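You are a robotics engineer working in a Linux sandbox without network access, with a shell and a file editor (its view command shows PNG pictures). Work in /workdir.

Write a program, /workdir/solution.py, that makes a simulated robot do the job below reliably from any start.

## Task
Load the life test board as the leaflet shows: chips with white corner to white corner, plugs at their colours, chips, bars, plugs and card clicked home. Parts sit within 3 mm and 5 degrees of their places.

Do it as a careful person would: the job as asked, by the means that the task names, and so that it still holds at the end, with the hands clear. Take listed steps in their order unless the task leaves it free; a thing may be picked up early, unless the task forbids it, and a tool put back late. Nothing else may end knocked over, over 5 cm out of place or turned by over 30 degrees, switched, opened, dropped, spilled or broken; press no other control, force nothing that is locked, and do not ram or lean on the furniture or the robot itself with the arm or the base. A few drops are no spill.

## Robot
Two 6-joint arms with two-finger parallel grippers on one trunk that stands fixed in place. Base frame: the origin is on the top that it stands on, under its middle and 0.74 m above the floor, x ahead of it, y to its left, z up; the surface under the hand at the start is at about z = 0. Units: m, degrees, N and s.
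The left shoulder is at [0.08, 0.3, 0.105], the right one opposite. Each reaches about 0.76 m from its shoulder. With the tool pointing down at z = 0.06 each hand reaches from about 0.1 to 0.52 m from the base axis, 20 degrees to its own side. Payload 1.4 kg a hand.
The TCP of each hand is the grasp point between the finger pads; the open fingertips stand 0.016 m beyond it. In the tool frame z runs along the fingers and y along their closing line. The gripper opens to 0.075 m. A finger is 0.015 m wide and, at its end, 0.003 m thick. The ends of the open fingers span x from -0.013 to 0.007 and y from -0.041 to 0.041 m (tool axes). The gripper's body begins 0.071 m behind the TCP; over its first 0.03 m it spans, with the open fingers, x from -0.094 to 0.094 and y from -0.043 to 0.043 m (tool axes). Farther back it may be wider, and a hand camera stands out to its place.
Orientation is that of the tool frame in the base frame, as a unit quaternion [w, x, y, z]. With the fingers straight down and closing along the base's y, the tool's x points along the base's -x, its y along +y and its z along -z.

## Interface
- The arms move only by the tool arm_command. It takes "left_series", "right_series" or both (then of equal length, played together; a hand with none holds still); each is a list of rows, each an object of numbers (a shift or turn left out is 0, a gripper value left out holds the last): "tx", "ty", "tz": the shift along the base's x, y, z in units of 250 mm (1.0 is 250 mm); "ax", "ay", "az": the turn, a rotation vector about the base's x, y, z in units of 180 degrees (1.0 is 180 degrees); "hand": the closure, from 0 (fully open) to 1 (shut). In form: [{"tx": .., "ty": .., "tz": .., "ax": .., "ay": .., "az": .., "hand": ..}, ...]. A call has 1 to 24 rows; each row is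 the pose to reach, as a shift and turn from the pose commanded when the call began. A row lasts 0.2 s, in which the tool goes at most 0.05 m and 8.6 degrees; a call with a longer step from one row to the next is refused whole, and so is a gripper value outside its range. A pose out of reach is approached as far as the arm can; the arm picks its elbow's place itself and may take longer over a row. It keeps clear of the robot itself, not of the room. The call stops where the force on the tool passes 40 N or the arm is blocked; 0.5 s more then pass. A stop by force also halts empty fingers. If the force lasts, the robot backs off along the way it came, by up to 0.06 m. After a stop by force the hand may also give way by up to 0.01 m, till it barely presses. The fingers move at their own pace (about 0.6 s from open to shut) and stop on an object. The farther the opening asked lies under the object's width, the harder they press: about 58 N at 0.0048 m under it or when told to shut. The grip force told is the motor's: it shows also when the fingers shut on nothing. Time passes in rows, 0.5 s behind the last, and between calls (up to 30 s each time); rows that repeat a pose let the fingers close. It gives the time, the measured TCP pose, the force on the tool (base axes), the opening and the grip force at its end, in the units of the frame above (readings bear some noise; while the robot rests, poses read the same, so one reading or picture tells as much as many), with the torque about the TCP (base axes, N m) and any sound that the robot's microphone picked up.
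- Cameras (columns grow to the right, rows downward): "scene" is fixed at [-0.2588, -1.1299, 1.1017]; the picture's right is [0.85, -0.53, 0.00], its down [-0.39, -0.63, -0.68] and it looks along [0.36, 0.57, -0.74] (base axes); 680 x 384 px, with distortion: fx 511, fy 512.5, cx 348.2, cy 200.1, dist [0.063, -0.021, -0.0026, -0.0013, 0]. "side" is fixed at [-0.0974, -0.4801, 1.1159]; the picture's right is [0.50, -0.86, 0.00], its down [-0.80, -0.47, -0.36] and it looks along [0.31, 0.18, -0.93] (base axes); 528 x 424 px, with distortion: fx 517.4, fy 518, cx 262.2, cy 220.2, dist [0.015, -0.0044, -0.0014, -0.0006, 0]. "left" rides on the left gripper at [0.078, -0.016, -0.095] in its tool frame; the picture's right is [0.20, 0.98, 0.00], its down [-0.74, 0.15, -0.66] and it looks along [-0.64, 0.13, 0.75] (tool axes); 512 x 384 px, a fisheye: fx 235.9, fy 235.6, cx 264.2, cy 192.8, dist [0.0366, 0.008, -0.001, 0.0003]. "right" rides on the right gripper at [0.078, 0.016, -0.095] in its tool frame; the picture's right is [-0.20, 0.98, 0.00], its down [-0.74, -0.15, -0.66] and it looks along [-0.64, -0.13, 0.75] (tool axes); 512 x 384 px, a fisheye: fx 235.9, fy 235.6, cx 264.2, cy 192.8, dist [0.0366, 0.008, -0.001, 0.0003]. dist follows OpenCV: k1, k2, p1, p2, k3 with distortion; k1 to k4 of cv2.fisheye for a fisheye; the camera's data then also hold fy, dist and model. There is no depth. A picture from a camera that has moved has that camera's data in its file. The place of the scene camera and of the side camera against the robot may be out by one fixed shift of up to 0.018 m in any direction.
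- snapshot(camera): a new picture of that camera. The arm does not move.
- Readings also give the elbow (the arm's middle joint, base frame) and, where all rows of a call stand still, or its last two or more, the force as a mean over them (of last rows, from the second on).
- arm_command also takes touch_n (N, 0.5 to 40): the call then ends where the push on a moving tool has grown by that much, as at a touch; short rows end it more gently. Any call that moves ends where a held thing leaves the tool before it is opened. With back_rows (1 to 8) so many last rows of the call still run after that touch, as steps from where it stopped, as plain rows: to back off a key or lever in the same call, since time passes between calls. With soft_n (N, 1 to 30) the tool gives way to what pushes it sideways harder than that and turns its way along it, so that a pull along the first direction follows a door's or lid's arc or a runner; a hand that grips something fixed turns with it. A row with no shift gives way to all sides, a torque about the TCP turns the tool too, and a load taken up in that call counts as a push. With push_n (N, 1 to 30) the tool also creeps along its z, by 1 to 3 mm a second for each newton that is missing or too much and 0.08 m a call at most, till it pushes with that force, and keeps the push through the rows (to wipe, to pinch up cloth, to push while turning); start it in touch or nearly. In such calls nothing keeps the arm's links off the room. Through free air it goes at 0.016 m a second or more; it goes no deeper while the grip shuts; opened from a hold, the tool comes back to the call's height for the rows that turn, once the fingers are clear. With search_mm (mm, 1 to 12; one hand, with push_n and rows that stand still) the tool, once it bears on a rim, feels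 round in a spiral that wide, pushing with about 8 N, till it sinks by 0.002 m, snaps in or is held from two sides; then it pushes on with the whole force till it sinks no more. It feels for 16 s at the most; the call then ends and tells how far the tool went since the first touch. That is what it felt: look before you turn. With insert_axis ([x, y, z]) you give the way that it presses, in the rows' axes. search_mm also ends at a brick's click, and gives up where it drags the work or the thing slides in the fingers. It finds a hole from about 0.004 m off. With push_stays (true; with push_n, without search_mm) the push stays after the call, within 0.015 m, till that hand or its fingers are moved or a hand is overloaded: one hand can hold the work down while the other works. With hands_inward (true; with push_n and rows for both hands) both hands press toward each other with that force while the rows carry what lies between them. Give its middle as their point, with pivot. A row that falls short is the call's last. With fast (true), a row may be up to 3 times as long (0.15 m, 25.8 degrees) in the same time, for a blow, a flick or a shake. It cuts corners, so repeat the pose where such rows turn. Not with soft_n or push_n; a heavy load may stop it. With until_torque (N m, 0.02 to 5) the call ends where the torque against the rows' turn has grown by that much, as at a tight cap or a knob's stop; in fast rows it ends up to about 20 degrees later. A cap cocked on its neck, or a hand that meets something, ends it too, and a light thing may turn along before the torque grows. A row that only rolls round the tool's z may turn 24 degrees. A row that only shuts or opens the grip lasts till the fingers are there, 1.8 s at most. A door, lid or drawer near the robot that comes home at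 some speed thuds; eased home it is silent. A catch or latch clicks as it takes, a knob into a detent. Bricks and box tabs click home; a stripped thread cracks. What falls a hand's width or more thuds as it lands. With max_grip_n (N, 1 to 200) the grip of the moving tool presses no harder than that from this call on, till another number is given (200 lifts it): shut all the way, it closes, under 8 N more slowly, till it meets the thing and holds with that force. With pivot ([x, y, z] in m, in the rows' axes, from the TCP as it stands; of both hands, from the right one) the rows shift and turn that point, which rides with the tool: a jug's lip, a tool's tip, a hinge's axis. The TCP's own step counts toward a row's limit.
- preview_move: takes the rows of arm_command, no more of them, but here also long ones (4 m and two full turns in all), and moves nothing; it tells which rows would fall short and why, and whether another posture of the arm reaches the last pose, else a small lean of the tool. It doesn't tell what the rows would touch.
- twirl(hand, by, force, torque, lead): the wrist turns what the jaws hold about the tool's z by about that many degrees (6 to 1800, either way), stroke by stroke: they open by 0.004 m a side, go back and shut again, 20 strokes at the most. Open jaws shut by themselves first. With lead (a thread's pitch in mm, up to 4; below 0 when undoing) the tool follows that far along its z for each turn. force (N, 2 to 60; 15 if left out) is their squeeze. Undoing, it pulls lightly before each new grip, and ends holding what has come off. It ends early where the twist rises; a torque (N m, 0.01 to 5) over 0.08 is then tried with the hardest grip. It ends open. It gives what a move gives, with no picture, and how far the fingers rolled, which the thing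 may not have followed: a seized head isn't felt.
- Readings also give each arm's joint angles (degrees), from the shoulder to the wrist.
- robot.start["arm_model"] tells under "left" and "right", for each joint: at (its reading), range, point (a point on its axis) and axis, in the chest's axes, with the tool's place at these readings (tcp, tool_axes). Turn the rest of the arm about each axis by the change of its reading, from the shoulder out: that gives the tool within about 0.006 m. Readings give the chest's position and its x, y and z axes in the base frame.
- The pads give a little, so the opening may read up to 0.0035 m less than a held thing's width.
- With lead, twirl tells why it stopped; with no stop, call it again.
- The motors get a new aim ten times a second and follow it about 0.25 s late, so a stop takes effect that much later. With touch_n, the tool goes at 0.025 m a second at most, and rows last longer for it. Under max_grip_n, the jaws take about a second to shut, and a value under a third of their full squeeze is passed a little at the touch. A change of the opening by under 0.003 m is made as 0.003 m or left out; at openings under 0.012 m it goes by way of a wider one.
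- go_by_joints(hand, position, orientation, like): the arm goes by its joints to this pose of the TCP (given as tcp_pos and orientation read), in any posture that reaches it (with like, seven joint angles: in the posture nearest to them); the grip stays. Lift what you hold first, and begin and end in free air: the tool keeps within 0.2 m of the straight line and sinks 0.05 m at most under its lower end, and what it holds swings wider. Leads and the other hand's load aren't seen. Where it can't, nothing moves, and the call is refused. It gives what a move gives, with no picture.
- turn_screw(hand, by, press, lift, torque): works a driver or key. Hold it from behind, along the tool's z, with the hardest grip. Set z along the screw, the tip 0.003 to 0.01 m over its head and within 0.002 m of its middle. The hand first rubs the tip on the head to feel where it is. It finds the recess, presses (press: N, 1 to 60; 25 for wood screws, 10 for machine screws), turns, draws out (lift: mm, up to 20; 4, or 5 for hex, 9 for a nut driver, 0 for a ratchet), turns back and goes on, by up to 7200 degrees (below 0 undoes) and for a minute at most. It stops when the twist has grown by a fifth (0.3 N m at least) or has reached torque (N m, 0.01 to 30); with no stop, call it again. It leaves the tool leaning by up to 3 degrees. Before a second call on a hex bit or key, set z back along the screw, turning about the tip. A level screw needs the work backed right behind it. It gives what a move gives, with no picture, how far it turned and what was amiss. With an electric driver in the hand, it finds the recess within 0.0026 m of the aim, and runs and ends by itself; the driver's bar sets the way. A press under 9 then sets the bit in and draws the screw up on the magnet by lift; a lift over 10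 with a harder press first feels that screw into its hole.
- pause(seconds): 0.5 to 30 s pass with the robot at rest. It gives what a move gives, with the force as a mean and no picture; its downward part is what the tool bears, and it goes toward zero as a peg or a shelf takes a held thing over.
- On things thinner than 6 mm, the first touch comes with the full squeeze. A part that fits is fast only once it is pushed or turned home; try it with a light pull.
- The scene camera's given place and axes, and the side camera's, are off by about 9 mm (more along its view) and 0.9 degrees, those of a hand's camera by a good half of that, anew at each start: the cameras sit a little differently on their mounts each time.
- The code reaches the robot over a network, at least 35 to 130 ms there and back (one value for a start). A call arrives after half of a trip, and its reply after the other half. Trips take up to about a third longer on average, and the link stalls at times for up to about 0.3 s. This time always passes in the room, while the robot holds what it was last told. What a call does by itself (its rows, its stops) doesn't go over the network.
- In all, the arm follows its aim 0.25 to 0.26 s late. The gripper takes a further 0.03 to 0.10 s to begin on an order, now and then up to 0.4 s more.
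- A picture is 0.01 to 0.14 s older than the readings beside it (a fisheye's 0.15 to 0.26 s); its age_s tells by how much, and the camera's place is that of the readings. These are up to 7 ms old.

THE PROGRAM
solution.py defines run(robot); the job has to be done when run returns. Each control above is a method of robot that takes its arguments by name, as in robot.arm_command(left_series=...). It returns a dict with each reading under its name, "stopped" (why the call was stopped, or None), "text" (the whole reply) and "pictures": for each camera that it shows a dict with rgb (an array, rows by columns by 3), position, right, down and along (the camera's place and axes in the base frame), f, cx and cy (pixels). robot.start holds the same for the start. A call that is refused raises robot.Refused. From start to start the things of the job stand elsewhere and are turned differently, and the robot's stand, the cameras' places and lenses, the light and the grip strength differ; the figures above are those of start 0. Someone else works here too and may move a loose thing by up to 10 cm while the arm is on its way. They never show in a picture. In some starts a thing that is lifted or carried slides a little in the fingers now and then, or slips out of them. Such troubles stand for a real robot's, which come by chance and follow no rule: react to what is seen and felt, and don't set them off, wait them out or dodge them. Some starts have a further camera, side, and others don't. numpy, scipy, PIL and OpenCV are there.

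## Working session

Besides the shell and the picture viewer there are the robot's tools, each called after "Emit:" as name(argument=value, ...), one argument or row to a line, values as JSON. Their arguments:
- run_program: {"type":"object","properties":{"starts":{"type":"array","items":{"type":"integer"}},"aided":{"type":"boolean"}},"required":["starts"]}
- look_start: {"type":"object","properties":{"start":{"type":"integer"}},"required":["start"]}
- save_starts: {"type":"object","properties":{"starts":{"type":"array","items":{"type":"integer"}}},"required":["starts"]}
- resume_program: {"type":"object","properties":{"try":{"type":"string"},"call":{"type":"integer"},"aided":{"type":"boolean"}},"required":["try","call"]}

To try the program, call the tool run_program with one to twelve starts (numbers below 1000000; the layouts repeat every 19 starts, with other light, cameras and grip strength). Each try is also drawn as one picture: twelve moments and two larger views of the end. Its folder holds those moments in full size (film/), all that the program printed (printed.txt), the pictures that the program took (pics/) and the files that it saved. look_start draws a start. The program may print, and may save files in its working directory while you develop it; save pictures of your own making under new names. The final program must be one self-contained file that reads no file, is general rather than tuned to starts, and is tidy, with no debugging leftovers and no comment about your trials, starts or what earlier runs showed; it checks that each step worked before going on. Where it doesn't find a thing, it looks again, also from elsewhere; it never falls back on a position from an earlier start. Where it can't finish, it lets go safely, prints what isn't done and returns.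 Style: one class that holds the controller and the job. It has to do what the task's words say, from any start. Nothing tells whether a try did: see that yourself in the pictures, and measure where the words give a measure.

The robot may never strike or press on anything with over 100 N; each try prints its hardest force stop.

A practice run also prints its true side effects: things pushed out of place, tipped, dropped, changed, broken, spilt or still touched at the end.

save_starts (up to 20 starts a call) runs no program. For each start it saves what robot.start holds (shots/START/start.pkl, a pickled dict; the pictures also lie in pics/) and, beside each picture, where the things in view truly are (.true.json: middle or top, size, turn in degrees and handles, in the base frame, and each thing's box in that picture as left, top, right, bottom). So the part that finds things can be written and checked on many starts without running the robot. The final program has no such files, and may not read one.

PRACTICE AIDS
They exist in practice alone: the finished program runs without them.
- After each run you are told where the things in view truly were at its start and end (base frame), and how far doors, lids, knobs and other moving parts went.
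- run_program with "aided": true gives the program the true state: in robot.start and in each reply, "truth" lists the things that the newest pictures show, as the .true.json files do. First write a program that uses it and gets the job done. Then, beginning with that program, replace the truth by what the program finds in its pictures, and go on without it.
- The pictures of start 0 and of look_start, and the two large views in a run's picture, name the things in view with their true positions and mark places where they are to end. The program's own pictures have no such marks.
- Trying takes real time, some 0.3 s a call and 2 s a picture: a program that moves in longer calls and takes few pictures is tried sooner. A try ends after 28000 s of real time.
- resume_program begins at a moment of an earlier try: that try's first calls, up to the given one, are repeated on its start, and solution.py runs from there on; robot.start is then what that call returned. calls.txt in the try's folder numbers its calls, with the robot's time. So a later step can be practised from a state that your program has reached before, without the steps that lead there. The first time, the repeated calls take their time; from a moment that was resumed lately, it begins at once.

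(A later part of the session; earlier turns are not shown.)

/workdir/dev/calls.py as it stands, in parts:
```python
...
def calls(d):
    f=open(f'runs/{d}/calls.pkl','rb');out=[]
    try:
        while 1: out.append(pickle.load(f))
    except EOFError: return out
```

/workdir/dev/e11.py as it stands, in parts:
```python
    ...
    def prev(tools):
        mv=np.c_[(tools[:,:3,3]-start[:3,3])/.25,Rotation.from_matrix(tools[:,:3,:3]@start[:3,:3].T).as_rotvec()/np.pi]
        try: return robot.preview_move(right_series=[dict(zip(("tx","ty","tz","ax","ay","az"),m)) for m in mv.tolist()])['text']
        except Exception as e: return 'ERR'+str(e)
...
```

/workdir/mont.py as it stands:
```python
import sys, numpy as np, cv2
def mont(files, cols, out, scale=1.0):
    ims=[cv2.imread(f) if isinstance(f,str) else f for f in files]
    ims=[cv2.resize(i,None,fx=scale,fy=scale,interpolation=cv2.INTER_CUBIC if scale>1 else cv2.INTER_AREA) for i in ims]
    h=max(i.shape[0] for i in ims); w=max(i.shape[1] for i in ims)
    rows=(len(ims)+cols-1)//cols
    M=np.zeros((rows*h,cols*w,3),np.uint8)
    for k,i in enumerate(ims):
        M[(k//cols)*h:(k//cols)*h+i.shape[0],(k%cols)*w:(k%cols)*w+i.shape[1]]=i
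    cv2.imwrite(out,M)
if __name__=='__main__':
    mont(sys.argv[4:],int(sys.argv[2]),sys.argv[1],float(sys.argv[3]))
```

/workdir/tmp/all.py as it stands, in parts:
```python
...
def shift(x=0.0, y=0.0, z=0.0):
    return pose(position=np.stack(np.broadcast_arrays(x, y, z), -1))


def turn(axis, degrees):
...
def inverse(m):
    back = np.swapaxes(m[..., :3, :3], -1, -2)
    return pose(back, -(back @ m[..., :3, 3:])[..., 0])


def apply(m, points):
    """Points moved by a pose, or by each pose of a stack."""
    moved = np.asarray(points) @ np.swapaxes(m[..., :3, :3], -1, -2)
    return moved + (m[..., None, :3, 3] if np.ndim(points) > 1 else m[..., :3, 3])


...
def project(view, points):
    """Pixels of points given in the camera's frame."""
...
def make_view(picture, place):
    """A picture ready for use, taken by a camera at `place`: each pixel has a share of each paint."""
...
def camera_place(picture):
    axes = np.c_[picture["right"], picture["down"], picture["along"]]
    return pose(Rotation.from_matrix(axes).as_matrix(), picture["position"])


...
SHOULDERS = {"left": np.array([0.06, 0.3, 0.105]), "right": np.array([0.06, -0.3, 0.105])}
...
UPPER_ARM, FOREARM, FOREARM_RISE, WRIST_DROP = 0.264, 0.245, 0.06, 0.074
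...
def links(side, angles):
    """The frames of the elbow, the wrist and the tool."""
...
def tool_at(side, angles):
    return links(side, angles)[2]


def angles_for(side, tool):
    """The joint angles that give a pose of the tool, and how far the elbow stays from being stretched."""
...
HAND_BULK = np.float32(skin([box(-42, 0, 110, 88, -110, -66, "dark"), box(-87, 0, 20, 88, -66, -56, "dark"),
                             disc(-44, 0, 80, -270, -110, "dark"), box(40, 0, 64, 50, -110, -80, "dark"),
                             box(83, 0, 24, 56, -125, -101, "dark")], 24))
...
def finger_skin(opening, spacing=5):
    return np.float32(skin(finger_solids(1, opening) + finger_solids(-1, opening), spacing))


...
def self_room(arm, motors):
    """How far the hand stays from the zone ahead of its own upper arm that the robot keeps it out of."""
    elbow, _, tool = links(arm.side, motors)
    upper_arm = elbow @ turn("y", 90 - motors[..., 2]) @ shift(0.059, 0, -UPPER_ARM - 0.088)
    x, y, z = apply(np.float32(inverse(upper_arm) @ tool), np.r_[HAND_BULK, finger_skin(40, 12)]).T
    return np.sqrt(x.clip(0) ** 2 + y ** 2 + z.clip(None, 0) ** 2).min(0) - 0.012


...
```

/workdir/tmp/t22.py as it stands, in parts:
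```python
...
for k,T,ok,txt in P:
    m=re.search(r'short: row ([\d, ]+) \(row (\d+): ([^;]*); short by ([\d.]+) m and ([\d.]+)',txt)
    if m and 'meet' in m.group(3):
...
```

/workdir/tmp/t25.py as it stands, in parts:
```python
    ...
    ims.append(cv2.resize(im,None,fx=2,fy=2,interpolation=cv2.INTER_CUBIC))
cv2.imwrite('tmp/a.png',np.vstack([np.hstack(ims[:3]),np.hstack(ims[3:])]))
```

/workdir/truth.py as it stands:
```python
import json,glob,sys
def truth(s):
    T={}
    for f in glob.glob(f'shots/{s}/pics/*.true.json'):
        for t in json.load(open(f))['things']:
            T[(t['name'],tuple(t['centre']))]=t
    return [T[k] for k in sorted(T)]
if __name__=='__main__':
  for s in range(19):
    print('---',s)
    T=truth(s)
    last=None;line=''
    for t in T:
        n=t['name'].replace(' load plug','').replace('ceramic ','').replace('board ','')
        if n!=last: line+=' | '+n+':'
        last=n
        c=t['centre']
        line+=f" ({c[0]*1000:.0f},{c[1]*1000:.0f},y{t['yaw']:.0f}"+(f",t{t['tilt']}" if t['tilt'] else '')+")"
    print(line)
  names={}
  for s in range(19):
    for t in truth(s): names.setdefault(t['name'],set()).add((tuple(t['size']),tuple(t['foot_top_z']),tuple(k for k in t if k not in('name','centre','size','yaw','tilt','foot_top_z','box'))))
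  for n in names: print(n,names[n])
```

Emit:
run_program(
  starts=[12],
)

```text
start 12: the program ran to its end; ended at 93 s after 904 calls; force stops 0; side effects: none; picture: runs/015_start12/film.png
truly, at the start (base frame, m): heat sink middle [0.389, 0.351, 0.013], turned -115.0 degrees; heat sink middle [0.331, 0.156, 0.013], turned 128.0 degrees; heat sink middle [0.367, 0.014, 0.013], turned -8.0 degrees; ceramic chip middle [0.217, 0.297, 0.017], turned -94.0 degrees; clamp bar middle [0.264, -0.304, 0.006], turned -73.0 degrees; red load plug middle [0.373, -0.398, 0.007], turned -171.0 degrees; ceramic chip middle [0.212, 0.222, 0.017], turned -94.0 degrees; clamp bar middle [0.431, -0.294, 0.006], turned -176.0 degrees; yellow load plug middle [0.002, -0.191, 0.007], turned -109.0 degrees; ceramic chip middle [0.208, 0.148, 0.017], turned -94.0 degrees; clamp bar middle [0.231, -0.474, 0.006], turned 164.0 degrees; white load plug middle [0.137, -0.232, 0.007], turned 147.0 degrees; pattern card middle [0.357, -0.227, 0.032], turned -102.0 degrees; card block middle [0.358, -0.226, 0.007], turned -102.0 degrees; chip stand middle [0.212, 0.222, 0.006], turned -94.0 degrees; plug carrier middle [0.18, -0.335, 0.005], turned -90.0 degrees
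truly, at the end (base frame, m): heat sink middle [0.389, 0.351, 0.013], turned -115.0 degrees; heat sink middle [0.331, 0.156, 0.013], turned 128.0 degrees; heat sink middle [0.367, 0.014, 0.013], turned -8.0 degrees; ceramic chip middle [0.217, 0.297, 0.017], turned -94.0 degrees; clamp bar middle [0.264, -0.304, 0.006], turned -73.0 degrees; red load plug middle [0.373, -0.398, 0.007], turned -171.0 degrees; ceramic chip middle [0.212, 0.222, 0.017], turned -94.0 degrees; clamp bar middle [0.431, -0.294, 0.006], turned -176.0 degrees; yellow load plug middle [0.002, -0.191, 0.007], turned -109.0 degrees; ceramic chip middle [0.208, 0.148, 0.017], turned -94.0 degrees; clamp bar middle [0.231, -0.474, 0.006], turned 164.0 degrees; white load plug middle [0.137, -0.232, 0.007], turned 147.0 degrees; pattern card middle [0.357, -0.227, 0.032], turned -102.0 degrees; card block middle [0.358, -0.226, 0.007], turned -102.0 degrees; plug carrier middle [0.18, -0.335, 0.005], turned -90.0 degrees; board leaflet middle [0.539, 0.056, 0.133], turned -88.0 degrees
```

```bash
cd /workdir && cat > tmp/t27.py <<'E'
exec(open("pre.py").read());import re,collections
P=pickle.load(open('runs/015_start12/prev.pkl','rb'));B=[];SH=[];FR=[];why=collections.Counter();OK=[]
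for k,T,ok,txt in P:
    m=re.search(r'short: row ([\d, ]+) \(row (\d+): ([^;]*); short by ([\d.]+) m and ([\d.]+)',txt)
    why[m.group(3)[:30] if m else txt[:30]]+=1
    i=int(m.group(2))-1 if m else 24
    OK.append(T[:i])
    if m and 'meet' in m.group(3) and i>0 and ok[:i+1].all(): B.append(T[i]);SH.append((float(m.group(4))*1000,float(m.group(5))));FR.append(T[i-1])
print(why);B=np.array(B);OK=np.concatenate(OK);SH=np.array(SH)
q=angles_for('right',B)[0];r=np.linalg.norm(B[:,:2,3]-SHOULDERS['right'][:2],axis=1)
a=Record(side='right');print(len(B),np.percentile(self_room(a,q)*1000,[0,10,50,90,100]))
pickle.dump((B,SH,np.array(FR),OK),open('tmp/bound2.pkl','wb'))
im=np.full((600,1200,3),255,np.uint8)
for T,c in((OK[::3],(200,200,200)),(B,(0,0,255))):
    qq=angles_for('right',T)[0];rr=np.linalg.norm(T[:,:2,3]-SHOULDERS['right'][:2],axis=1)
    for s,x,z,sr in zip(qq[:,0],rr,T[:,2,3],self_room(a,qq)):
        cv2.circle(im,(int((s-20)*4.5),int(600-x*1100)),2,c,-1);cv2.circle(im,(600+int((s-20)*4.5),int(550-min(sr,.1)*5000)),2,c,-1)
for s in range(40,150,20):
    for o in(0,600): cv2.putText(im,str(s),(o+int((s-20)*4.5),595),0,.4,(0,0,0))
for x in(.1,.2,.3,.4,.5): cv2.putText(im,str(x),(0,int(600-x*1100)),0,.4,(0,0,0))
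cv2.imwrite('tmp/a.png',im)
E
python tmp/t27.py
```

```text
Counter({"the arm would meet the robot's": 785, 'every row is in reach': 111, 'joint 6 at its end (1 is at th': 3, 'joint 4 at its end (1 is at th': 1})
778 [-10.033  42.402 101.843 135.572 153.407]
```

View /workdir/tmp/a.png

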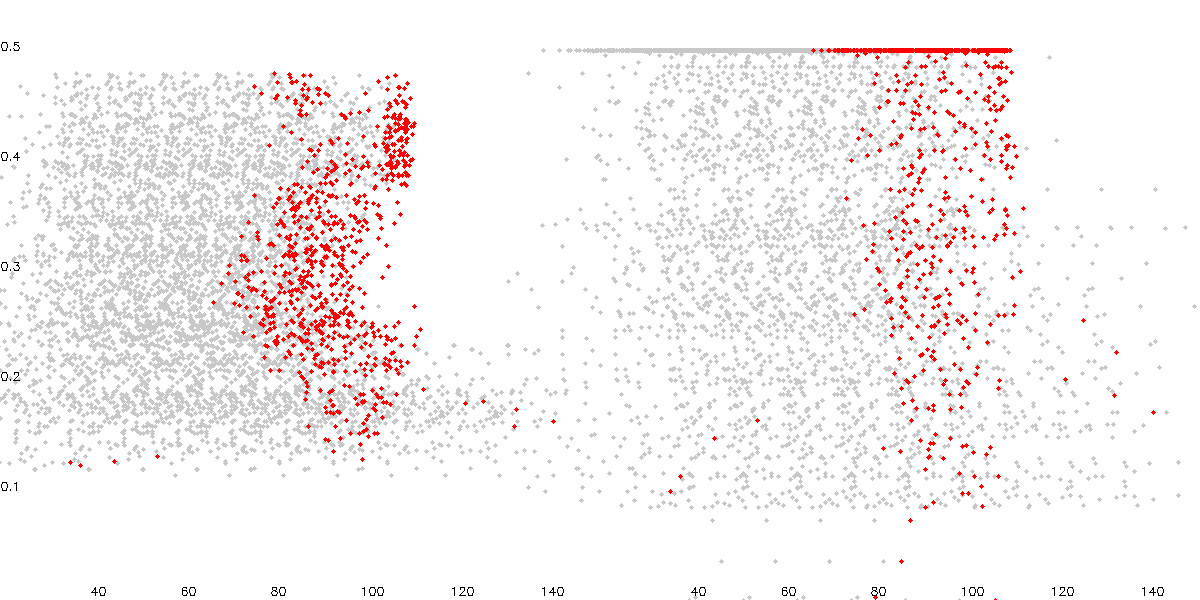

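```bash
cd /workdir && cat > tmp/t28.py <<'E'
exec(open("pre.py").read())
B,SH,FR,OK=pickle.load(open('tmp/bound2.pkl','rb'));OK=OK[::2]
pts=np.r_[HAND_BULK,finger_skin(40,12)]
def prep(T):
    q=angles_for('right',T)[0];el,wr,tool=links('right',q)
    fore=el[:,None,:3,3]+np.linspace(0,1,8)[:,None]*(wr-el)[:,None,:3,3]
    return np.float32(apply(tool,pts)*1000),fore*1000
PB,FB=prep(B);PO,FO=prep(OK)
def dists(p,P,F):
    x0,R,top,x1,R1,Rf,x2,R2,top2=p
    d0=np.sqrt((P[...,0]-x0)**2+P[...,1]**2+np.maximum(P[...,2]-top,0)**2).min(1)-R
    d1=np.sqrt((P[...,0]-x1)**2+P[...,1]**2).min(1)-R1
    d2=np.sqrt((F[...,0]-x1)**2+F[...,1]**2).min(1)-Rf
    d3=np.sqrt((P[...,0]-x2)**2+(P[...,1]-300)**2+np.maximum(P[...,2]-top2,0)**2).min(1)-R2
    return np.stack([d0,d1,d2,d3],1)
for p0 in([0,60,100,-40,40,70,60,60,200],[0,60,200,-60,40,70,60,60,300],[0,70,40,0,30,50,60,60,100]):
    p0=np.array(p0,float)
    p=least_squares(lambda p:np.r_[dists(p,PB,FB).min(1)+SH[:,0],(p-p0)*.05],p0,loss='soft_l1',f_scale=2,max_nfev=40,diff_step=None,x_scale=10,jac='3-point').x if 0 else None
    def res(p): return np.r_[dists(p,PB.astype(float),FB).min(1)+SH[:,0],(p-p0)*.05]
    p=least_squares(res,p0,loss='soft_l1',f_scale=2,max_nfev=40).x
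    D=dists(p,PB,FB);e=D.min(1)+SH[:,0]
    print(p.round(),np.abs(e).mean().round(1),np.percentile(e,[0,1,5,25,50,75,95,99,100]).round(),np.bincount(D.argmin(1)),np.percentile(dists(p,PO,FO).min(1),[0,.1,1]).round())
E
python tmp/t28.py
```

```text
[-21.  71.  50. -40.  30.  29.  17. 105. 173.] 8.5 [-37. -22. -17.  -6.   0.   5.  19.  55. 130.] [397 239 101  41] [-70. -36. -17.]
[ 30.  20. 295. -49.  29.  31.  12. 104. 300.] 8.9 [-34. -18. -13.  -6.   0.   7.  23.  48. 151.] [507 123 104  44] [-69. -31. -19.]
[-25.  76.  39. -17.  22.  38. -10. 170. -38.] 8.4 [-36. -22. -15.  -6.  -0.   5.  21.  51. 127.] [349 256 132  41] [-44. -32. -21.]
```

```bash
cd /workdir && cat > tmp/t29.py <<'E'
exec(open("pre.py").read())
B,SH,FR,OK=pickle.load(open('tmp/bound2.pkl','rb'))
pts=np.r_[HAND_BULK,finger_skin(40,12)]
P=apply(OK[angles_for('right',OK)[0][:,0]>55],pts).reshape(-1,3)*1000
ims=[]
for lo,hi in((-20,40),(40,80),(80,120),(120,170),(170,230),(230,300),(300,360),(360,450)):
    im=np.full((500,300,3),255,np.uint8);Q=P[(P[:,2]>lo)&(P[:,2]<hi)]
    u=(Q[:,0]+120).astype(int);v=(300-Q[:,1]).astype(int);k=(u>=0)&(u<300)&(v>=0)&(v<500);im[v[k],u[k]]=(90,90,90)
    for R in(50,100): cv2.circle(im,(120,300),R,(0,0,255),1)
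    cv2.circle(im,(180,0),60,(255,0,0),1);cv2.putText(im,f'{lo}-{hi}',(0,20),0,.6,(255,0,0));ims.append(im)
cv2.imwrite('tmp/a.png',np.vstack([np.hstack(ims[:4]),np.hstack(ims[4:])]))
E
python tmp/t29.py
```

```text
(no output)
```

View /workdir/tmp/a.png

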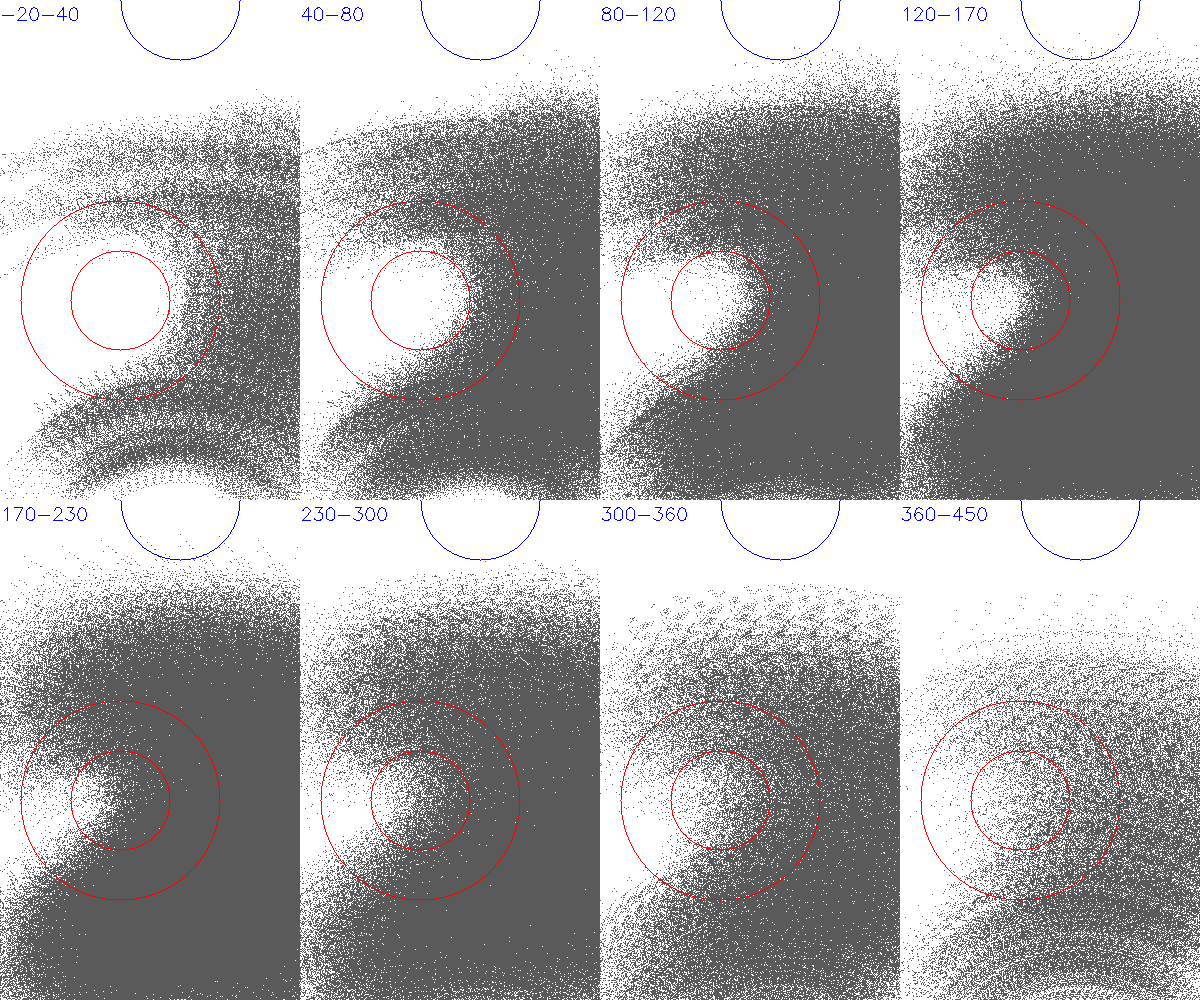

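```bash
cd /workdir && cat > tmp/t30.py <<'E'
exec(open("pre.py").read());import re
def load(f):
    B=[];SH=[];FR=[]
    for k,T,ok,txt in pickle.load(open(f,'rb')):
        m=re.search(r'short: row ([\d, ]+) \(row (\d+): ([^;]*); short by ([\d.]+) m and ([\d.]+)',txt)
        if m and 'meet' in m.group(3):
            i=int(m.group(2))-1
            if i>0 and ok[:i+1].all(): B.append(T[i]);SH.append((float(m.group(4))*1000,float(m.group(5))));FR.append(T[i-1])
    return np.array(B),np.array(SH),np.array(FR)
B,SH,FR=load('runs/015_start12/prev.pkl')
r=np.linalg.norm(B[:,:2,3]-SHOULDERS['right'][:2],axis=1);k=(r<.37)&(angles_for('right',B)[0][:,0]>60)
B,SH,FR=B[k],SH[k],FR[k];print(len(B),np.percentile(SH,[0,5,25,50,75,95],axis=0).T)
def mm(T): T=T.copy();T[:,:3,3]*=1000;return T
tB,tF=mm(B),mm(FR)
K=int(sys.argv[1]);rng=np.random.default_rng(int(sys.argv[2]))
def seg(P,a,b):
    t=np.clip(((P-a)@(b-a))/((b-a)@(b-a)),0,1);return np.linalg.norm(P-a-t[...,None]*(b-a),axis=-1)
def dist(p,t):
    S=p[:4*K].reshape(K,4);A=p[4*K:];P=apply(t,S[:,:3])
    d1=seg(P,np.array([A[0],0,-50]),np.array([A[0],0,A[1]]))-A[2]
    d2=seg(P,np.array([A[3],0,100]),np.array([A[4],0,500]))-30
    return (np.stack([d1,d2],1)-S[:,3]).reshape(len(P),-1)
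S0=np.array([[80,16,-105,20],[-44,0,-130,45],[-75,25,-75,25],[-75,-25,-75,25],[-5,20,-15,15],[-5,-20,-15,15],[-44,0,-210,45],[-10,25,-70,25],[-10,-25,-70,25],[40,10,-90,15],[-30,25,-45,15],[-30,-25,-45,15]][:K],float)
best=None
for trial in range(4):
    p0=np.r_[(S0+rng.normal(size=(K,4))*(8,8,8,3)).ravel(),0,20,55,0,-100];p=p0
    for soft in(4,1.5):
        def sm(d): m=d.min(1);return m-soft*np.log(np.exp(-(d-m[:,None])/soft).sum(1))
        def res(p):
            b,f=sm(dist(p,tB)),sm(dist(p,tF));return np.r_[np.maximum(b+1,0),np.minimum(b+SH[:,0]+SH[:,1]*1.5,0),np.minimum(f+3,0),(p-p0)*.06]
        p=least_squares(res,p,loss='soft_l1',f_scale=2,max_nfev=25).x
    c=np.abs(res(p)[:3*len(B)]).sum()/len(B)
    if best is None or c<best[0]: best=(c,p)
c,p=best;print(round(c,2));print(p[:4*K].reshape(K,4).round(),p[4*K:].round(),np.bincount(dist(p,tB).argmin(1),minlength=2*K).reshape(2,K))
print(np.percentile(dist(p,tB).min(1),[0,5,50,95,99,100]).round(),np.percentile(dist(p,tF).min(1),[0,1,5,50]).round())
E
(OMP_NUM_THREADS=1 python tmp/t30.py 7 0 > tmp/o1 & OMP_NUM_THREADS=1 python tmp/t30.py 12 1 >tmp/o2; wait); cat tmp/o1 tmp/o2
```

```text
554 [[ 3.  4.  8. 12. 17. 22.]
 [ 0.  1.  2.  3.  4.  5.]]
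1.15
[[  87.   20. -107.   14.]
 [ -40.   -2.  -81.   59.]
 [ -89.   41.  -82.   13.]
 [-152.  -41.  -84.  -15.]
 [ -13.    1.  -25.   39.]
 [  92. -105.  -16.   -6.]
 [ -78.  -66. -207.   35.]] [  -3.   45.   48.  -13. -171.] [[ 16  45  27   7 121   1   0]
 [ 62  90  87  11  64   6  17]]
[-29. -20.  -8.   3.  14.  31.] [-13.  -9.  -5.   7.]
554 [[ 3.  4.  8. 12. 17. 22.]
 [ 0.  1.  2.  3.  4.  5.]]
0.94
[[  88.   20. -105.   11.]
 [ -59.  108. -198.  -11.]
 [ -86.   32.  -80.   16.]
 [-139.  -37.  -86.  -11.]
 [  -4.   16.  -14.   20.]
 [  -7.  -18.   -2.   16.]
 [ -76.  -65. -199.   32.]
 [  -6.   60.  -85.   -2.]
 [ 128. -119.  -56.   14.]
 [   6.   -3.  -70.   17.]
 [ -52.    9.  -64.   40.]
 [ -39.  -13.  -45.   15.]] [  -5.   39.   55.  -11. -163.] [[16  0 29  9 81 25  0  3  1  1 47  0]
 [61 21 53 16 41  8 20 24  5 11 82  0]]
[-26. -20.  -8.   2.  12.  23.] [-11.  -8.  -5.   6.]
```

```bash
cd /workdir && cat > tmp/t31.py <<'E'
exec(open("tmp/t30.py").read().split("K=int")[0])
def seg(P,a,b):
    t=np.clip(((P-a)@(b-a))/((b-a)@(b-a)),0,1);return np.linalg.norm(P-a-t[...,None]*(b-a),axis=-1)
pts=np.r_[HAND_BULK[HAND_BULK[:,2]>-.13],finger_skin(40,12)];pts=pts[ConvexHull(pts).vertices]*1000.
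def prep(T):
    q=angles_for('right',T)[0];el,wr,tool=links('right',q);return apply(mm(tool),pts),mm(wr),mm(wr@shift(0,0,-WRIST_DROP)@turn('x',90-q[:,4]))
DB,DF=prep(B),prep(FR)
X=prep(tool_at('right',np.array([[98.7,-12.8,128.5,78.8,98.6,-33.7],[99.4,-10.0,130.4,76.1,99.9,-32.5]])))
def dist(p,D):
    A=p[:7];S=p[7:].reshape(-1,4)
    def body(P): return np.minimum(seg(P,np.array([A[0],0,-50]),np.array([A[0],0,A[1]]))-A[2],seg(P,np.array([A[3],0,100]),np.array([A[4],0,500]))-A[5])
    return np.c_[body(D[0]).min(1),body(apply(D[1],S[:2,:3]))-S[:2,3],body(apply(D[2],S[2:,:3]))-S[2:,3]]
rng=np.random.default_rng(0);best=None
for trial in range(6):
    p0=np.r_[0,30,55,-11,-165,35,0,(np.array([[0,0,0,35],[30,0,-70,35],[0,0,-40,35],[0,0,-100,35]])+rng.normal(size=(4,4))*(25,25,15,3)).ravel()];p=p0
    def res(p):
        b,f=dist(p,DB).min(1),dist(p,DF).min(1);return np.r_[np.maximum(b+1,0),np.minimum(b+SH[:,0]+SH[:,1]*1.5,0),np.minimum(f+3,0),(p-p0)*.04]
    p=least_squares(res,p,loss='soft_l1',f_scale=2,max_nfev=25).x;c=np.abs(res(p)[:3*len(B)]).sum()/len(B)
    if best is None or c<best[0]: best=(c,p)
c,p=best;print(round(c,2),p[:7].round(),p[7:].reshape(-1,4).round(),np.bincount(dist(p,DB).argmin(1)),dist(p,X).round())
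print(np.percentile(dist(p,DB).min(1),[0,5,50,95,99,100]).round(),np.percentile(dist(p,DF).min(1),[0,1,5,50]).round())
E
python tmp/t31.py
```

```text
554 [[ 3.  4.  8. 12. 17. 22.]
 [ 0.  1.  2.  3.  4.  5.]]
1.43 [  -1.   29.   54.   -1. -168.   23.    0.] [[ 215. -113.  -36.   49.]
 [  74.  -25.  -11.   75.]
 [  -2.   -7.  -91.   59.]
 [ -11.  -29.  -74.   34.]] [344   2  70 138] [[ 63. 120.  15.  70. 111.]
 [ 56. 111.   3.  65. 104.]]
[-31. -19.  -8.   4.   9.  30.] [-19. -14.  -6.   7.]
```

```bash
cd /workdir && cat > tmp/t32.py <<'E'
exec(open("pre.py").read())
from dev.calls import calls
S=calls('014_start19')[0];p=S['pictures']['scene'];v=make_view(p,camera_place(p));sc=4
im=cv2.resize((255*(v.rgb[:,:,::-1]/255)**.6).astype(np.uint8),None,fx=sc,fy=sc,interpolation=cv2.INTER_CUBIC)
q=np.delete(S['right_joint angles'],2).astype(float);el,wr,tool=links('right',q)
def dot(P,c):
    for u in project(v,apply(inverse(v.place),P)): cv2.circle(im,tuple(int(t) for t in (u+.5)*sc),2,c,-1)
dot(apply(tool,HAND_BULK),(0,255,255))
for z in(0,-.074): dot(apply(wr,np.c_[np.arange(0,.16,.025),np.zeros(7),np.full(7,z)]),(0,0,255))
u=(project(v,apply(inverse(v.place),wr[None,:3,3]))[0]*sc).astype(int);cv2.imwrite('tmp/a.png',im[u[1]-150:u[1]+400,u[0]-250:u[0]+300])
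E
python tmp/t32.py
```

```text
(no output)
```

View /workdir/tmp/a.png

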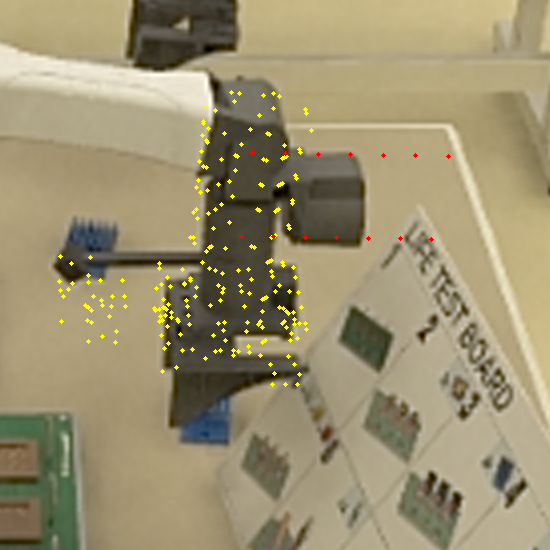

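```bash
cd /workdir && rm -rf bak/src_b && cp -r src bak/src_b && sed -n 95,211p src/d_vision.py; cat tmp/t15.py dev/off.py
```

```text
def share_of(view, paints, pixels):
    """For each row of pixels, the share of that row's paint."""
    shares = np.zeros(pixels.shape[:-1], np.float32)
    for paint in np.unique(paints[paints >= 0]):
        shares[paints == paint] = sample(view.shares[paint], pixels[paints == paint])
    return shares


def visible_edges(view, body, place, others, clear=2.0):
    """The edge points of a shape that show as a lone step in the picture, with the paint on each side."""
    points = apply(place, body.points)
    pixels = project(view, points)
    along = project(view, points + 1e-4 * body.tangents @ place[:3, :3].T) - pixels
    chosen = np.flatnonzero((sample(view.usable, pixels) > 0.99) & (np.linalg.norm(along, axis=1) > 0.01))
    across = unit(along[chosen])[:, ::-1] * (1, -1)
    probes = pixels[chosen, None] + across[:, None] * np.array([-clear, -0.25, 0.25, clear])[:, None]
    hit = cast([(body, place)] + others + view.blockers, rays_of(view, probes.reshape(-1, 2)))
    depth, item, solid, paint = (v.reshape(-1, 4) for v in (hit.depth, hit.item, hit.solid, hit.paint))
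    normal = hit.normal.reshape(-1, 4, 3)
    alike = (paint[:, 1:] == paint[:, :-1]) & (np.abs(normal[:, 1:] - normal[:, :-1]).sum(-1) < 0.3)
    distance = np.linalg.norm(points[chosen], axis=1)
    own = (item[:, 1:3] == 0) & (solid[:, 1:3] == body.owners[chosen, None])
    good = (own & (np.abs(depth[:, 1:3] - distance[:, None]) < 0.015 * distance[:, None])).any(1)
    good &= (depth[:, 1:3].min(1) > 0.985 * distance) & (paint != -2).all(1) & ~alike[:, 1]
    return Record(index=chosen[good], paints=paint[good][:, 1:3], lone=(alike[:, 0] & alike[:, 2])[good])


def find_edges(view, pixels, across, edges, reach):
    """How far each edge lies from its pixel along `across`, and how clearly it shows there."""
    steps = np.arange(-reach - 2.5, reach + 2.6, 0.5)
    line = pixels[:, None] + across[:, None] * steps[:, None]
    offsets = steps[5:-5]

    def sides(profile):
        means = (profile[:, :-3] + profile[:, 1:-2] + profile[:, 2:-1] + profile[:, 3:]) / 4
        return means[:, :len(offsets)], means[:, -len(offsets):]

    if reach > 2:
        first = sides(share_of(view, edges.paints[:, 0], line))
        second = sides(share_of(view, edges.paints[:, 1], line))
        known = np.maximum((edges.paints >= 0).sum(1, keepdims=True), 1)
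        score = (first[0] - first[1] + second[1] - second[0]) / known
        best = (score * np.exp(-0.5 * (offsets / reach) ** 2)).argmax(1)
        return offsets[best], np.clip(score[np.arange(len(best)), best] - 0.15, 0, 0.5) * 2
    along = across[:, None, ::-1] * (1, -1)
    profile = sum(sample(view.light, line + k * along, cv2.INTER_CUBIC) for k in (-1, 0, 1)) / 3
    slope = profile[:, 6:-4] - profile[:, 4:-6] + profile[:, 7:-3] - profile[:, 3:-7]
    strength = np.linalg.norm(slope, axis=-1)
    best = (strength[:, 1:-1] * np.exp(-0.125 * (offsets[1:-1] / reach) ** 2)).argmax(1) + 1
    before, peak, after = (strength[np.arange(len(best)), best + k] for k in (-1, 0, 1))
    found = offsets[best] + 0.25 * (after - before) / np.maximum(2 * peak - before - after, 1e-6)
    clear = (peak >= before) & (peak >= after) & edges.lone
    level = np.linalg.norm(profile[np.arange(len(best)), best + 5], axis=-1) + 0.01
    return np.where(clear, found, 0), clear * np.clip((peak / level ** (1 - 1 / GAMMA) / GAMMA - 0.06) / 0.25, 0, 1)


def fit(view, body, place, sigma, others=(), reaches=(8, 6, 4, 3, 2, 2, 1.5), prior=None):
    """The pose in the camera's frame that lays a shape's edges on the picture's.

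    It starts at `place` and is drawn towards `prior`, of which `sigma` is the spread in the shape's axes.
    """
    prior = place if prior is None else prior
    edges, result = None, Record(place=place, matched=0.0, count=0, information=np.zeros((6, 6)))
    for step, reach in enumerate(reaches):
        if step % 2 == 0 or edges is None:
            edges = visible_edges(view, body, place, list(others))
        if len(edges.index) < 8:
            return result
        local, tangents = body.points[edges.index], body.tangents[edges.index]
        pixels = project(view, apply(place, local))
        moved = np.stack([project(view, apply(place, local + 1e-5 * e)) - pixels for e in np.eye(3)], -1) / 1e-5
        across = unit(np.einsum("nij,nj->ni", moved, tangents))[:, ::-1] * (1, -1)
        offsets, weights = find_edges(view, pixels, across, edges, reach)
        slope = np.einsum("ni,nij->nj", across, moved)
        jacobian = np.c_[slope, np.cross(local, slope)]
        gap, twist = to_twist(inverse(place) @ prior), np.zeros(6)
        noise = 0.5 if reach <= 2 else 0.35 * reach
        for scale in (3, 2, 1.4, 1, 1):
            errors = offsets - jacobian @ twist
            robust = weights / (1 + (errors / (scale * noise)) ** 2) ** 2 / noise ** 2
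            information = jacobian.T @ (jacobian * robust[:, None])
            twist = np.linalg.solve(information + np.diag(sigma ** -2.0),
                                    jacobian.T @ (robust * offsets) + gap / sigma ** 2)
        place = place @ from_twist(twist)
        agree = (np.abs(errors) < 0.8) & (weights > 0.1)
        telling = edges.lone & (edges.paints[:, 0] != edges.paints[:, 1])
        result = Record(place=place, matched=agree[telling].mean() if telling.any() else 0.0, count=agree.sum(),
                        information=information, edges=edges, pixels=pixels + across * offsets[:, None],
                        across=across, weights=weights, errors=errors)
    return result


def surface_spots(view, body, place, others=(), limit=400):
    """Points on the seen faces of a shape with their paints, and points just outside its outline."""
    pixels = project(view, apply(place, body.corners))
    low, high = pixels.min(0), pixels.max(0)
    rim = 0.12 * np.sqrt((high - low).prod()) + 1
    step = np.sqrt((high - low + 2 * rim).prod() / (2 * limit))
    grid = np.stack(np.meshgrid(*(np.arange(a - rim, b + rim, step) for a, b in zip(low, high))), -1)
    rays = rays_of(view, grid.reshape(-1, 2))
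    hit = cast([(body, place)] + list(others), rays)
    inside = (hit.item == 0) & (hit.paint >= 0)
    size = 2 * int(round(rim / step)) + 1
    around = cv2.dilate(inside.reshape(grid.shape[:2]).astype(np.uint8), np.ones((size, size), np.uint8))
    outside = (around.ravel() > 0) & (hit.item < 0)
    back = inverse(place)
    return Record(points=apply(back, rays[inside] * hit.depth[inside, None]), paints=hit.paint[inside],
                  outside=apply(back, rays[outside] * np.linalg.norm(apply(place, body.corners.mean(0)))))


def camera_place(picture):
    axes = np.c_[picture["right"], picture["down"], picture["along"]]
    return pose(Rotation.from_matrix(axes).as_matrix(), picture["position"])


exec(open("dev/off.py").read())
K={k.name:k for k in KINDS}
BO={5:(.36,.276,45),6:(.24,-.05,-90),12:(.24,-.05,-90),10:(.24,-.2,-90),13:(.24,-.2,-90),11:(.2,.2,-90),14:(.2,.2,-90),15:(.2,.2,-90)}
LF={5:(.218,.593,24),12:(.523,.053,-89),13:(.538,-.077,-92)}
def world(s):
    S=pickle.load(open(f'shots/{s}/start.pkl','rb'));J=BoardLoader(Fake(S))
    x,y,a=BO.get(s,(.24,-.35,-90));J.board=shift(x,y)@turn('z',a)
    J.ground[:]=FREE;J.labels=np.eye(3)[::-1];pts=[]
    if s in LF: J.leaflet=shift(*LF[s][:2])@turn('z',LF[s][2])
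    for t in truth(s):
        P=shift(*t['centre'][:2])@turn('z',t['yaw'])
        if 'leaf' in t['name']: J.leaflet=P;continue
        pts.append(t['centre'])
        if t['name'] in NAME:
            k=K[NAME[t['name']]];rest=k.rests[0] if 'plug' not in k.name else k.rests[0]@shift(z=.004) if t['tilt'] else k.rests[2]
            J.parts.append(Record(kind=k,place=P@rest,seat=None))
        else:
            g=paint_cells(np.zeros(MAP_SIZE,np.uint8),apply(P,box(0,0,*np.array(t['size'][:2])*1000,0,1,'dark').corners),1);J.ground[g>0]=TAKEN
    J.work_area=np.r_[pts,apply(J.board,BOARD.corners),list(SHOULDERS.values())]
    for a in J.arms:
        sw=(90 if a.side=='left' else -90) if not(s==5 and a.side=='left') else 10
        a.parking=motors_for(a,hand_pose(ring_point(a.side,sw,.19,.155),sw))[0]
    return J
def tilt(T): return round(np.arccos(np.clip(-T[2,2],-1,1))/DEG)
if __name__=='__main__':
  for s in map(int,sys.argv[1:]):
    J=world(s);t0=time.time();out=[]
    for k in KINDS:
        seats=list(k.seats) if 'plug' not in k.name else [k.seats[['red','yellow','white'].index(k.paint)]]
        for p in [p for p in J.parts if p.kind is k]:
            txt=k.name[:2]+':'
            for step in range(5):
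                m=J.plan(p)
                if not np.isfinite(m.price): txt+='FAIL';break
                txt+=f"{m.arm.side[0].upper()}{tilt(p.place@m.grip)}{"s" if apart(m.start,m.grip)[1]>5 else ""}>{tilt(m.place@m.grip)}"+(f"({m.price:.0f})" if step==0 else '')
                p.place=m.place
                if m.seat is not None:
                    p.seat=m.seat;seats=[x for x in seats if np.abs(x-m.seat)[:3,3].max()>.01];break
            out.append(txt)
    print(s,' '.join(out),f'[{time.time()-t0:.0f}s]',flush=True)
exec(open("/workdir/pre.py").read())
from truth import truth
class Fake:
    def __init__(s,start): s.start=start
def yawof(p): return np.arctan2(p[1,0],p[0,0])/DEG
def startviews(J,S):
    J.reading=S
    for a in J.arms: J.find_mount(a,S['pictures'][a.side])
    return [J.view_of(S['pictures'][a.side],a) for a in J.arms]+[J.view_of(S['pictures'][c]) for c in('scene','side') if c in S['pictures']]
def prep(n,run='009'):
    L,S=pickle.load(open(f'runs/{run}_start{n}/log.pkl','rb'))
    J=BoardLoader(Fake(S)); V0=startviews(J,S); V=[]
    for e in L:
        if e['cam'] in('left','right'):
            J.reading=e['r'];V.append(J.view_of(e['pic'],J.arms[e['cam']=='right']))
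    V+=V0
    J.board=find_large(V0,'board',table_places())[0]
    for rough in(1,0):
        J.sightings=[]
        for v in V:
            if v.arm: v.board=J.sight_board(v,rough)
        J.calibrate(V)
    return J,S,V
NAME={'heat sink':'heat sink','ceramic chip':'chip','clamp bar':'clamp bar','pattern card':'pattern card','red load plug':'red plug','yellow load plug':'yellow plug','white load plug':'white plug'}
def quick(n):
    L,S=pickle.load(open(f'runs/009_start{n}/log.pkl','rb'))
    J=BoardLoader(Fake(S));T,J.board=pickle.load(open(f'tmp/cal{n}.pkl','rb'))
    for a,t in zip(J.arms,T): a.terms=t
    V0=startviews(J,S); V=[]
    for e in L[:14]:
        J.reading=e['r'];V.append(J.view_of(e['pic'],J.arms[e['cam']=='right']))
    return J,S,V+V0
def match(n,f):
    c=apply(f.place,f.kind.shape.middle)
    T=[t for t in truth(n%19) if NAME.get(t['name'])==f.kind.name]
    if not T: return None,9
    d=[np.hypot(*(c[:2]-t['centre'][:2])) for t in T]
    return T[int(np.argmin(d))],min(d)
```

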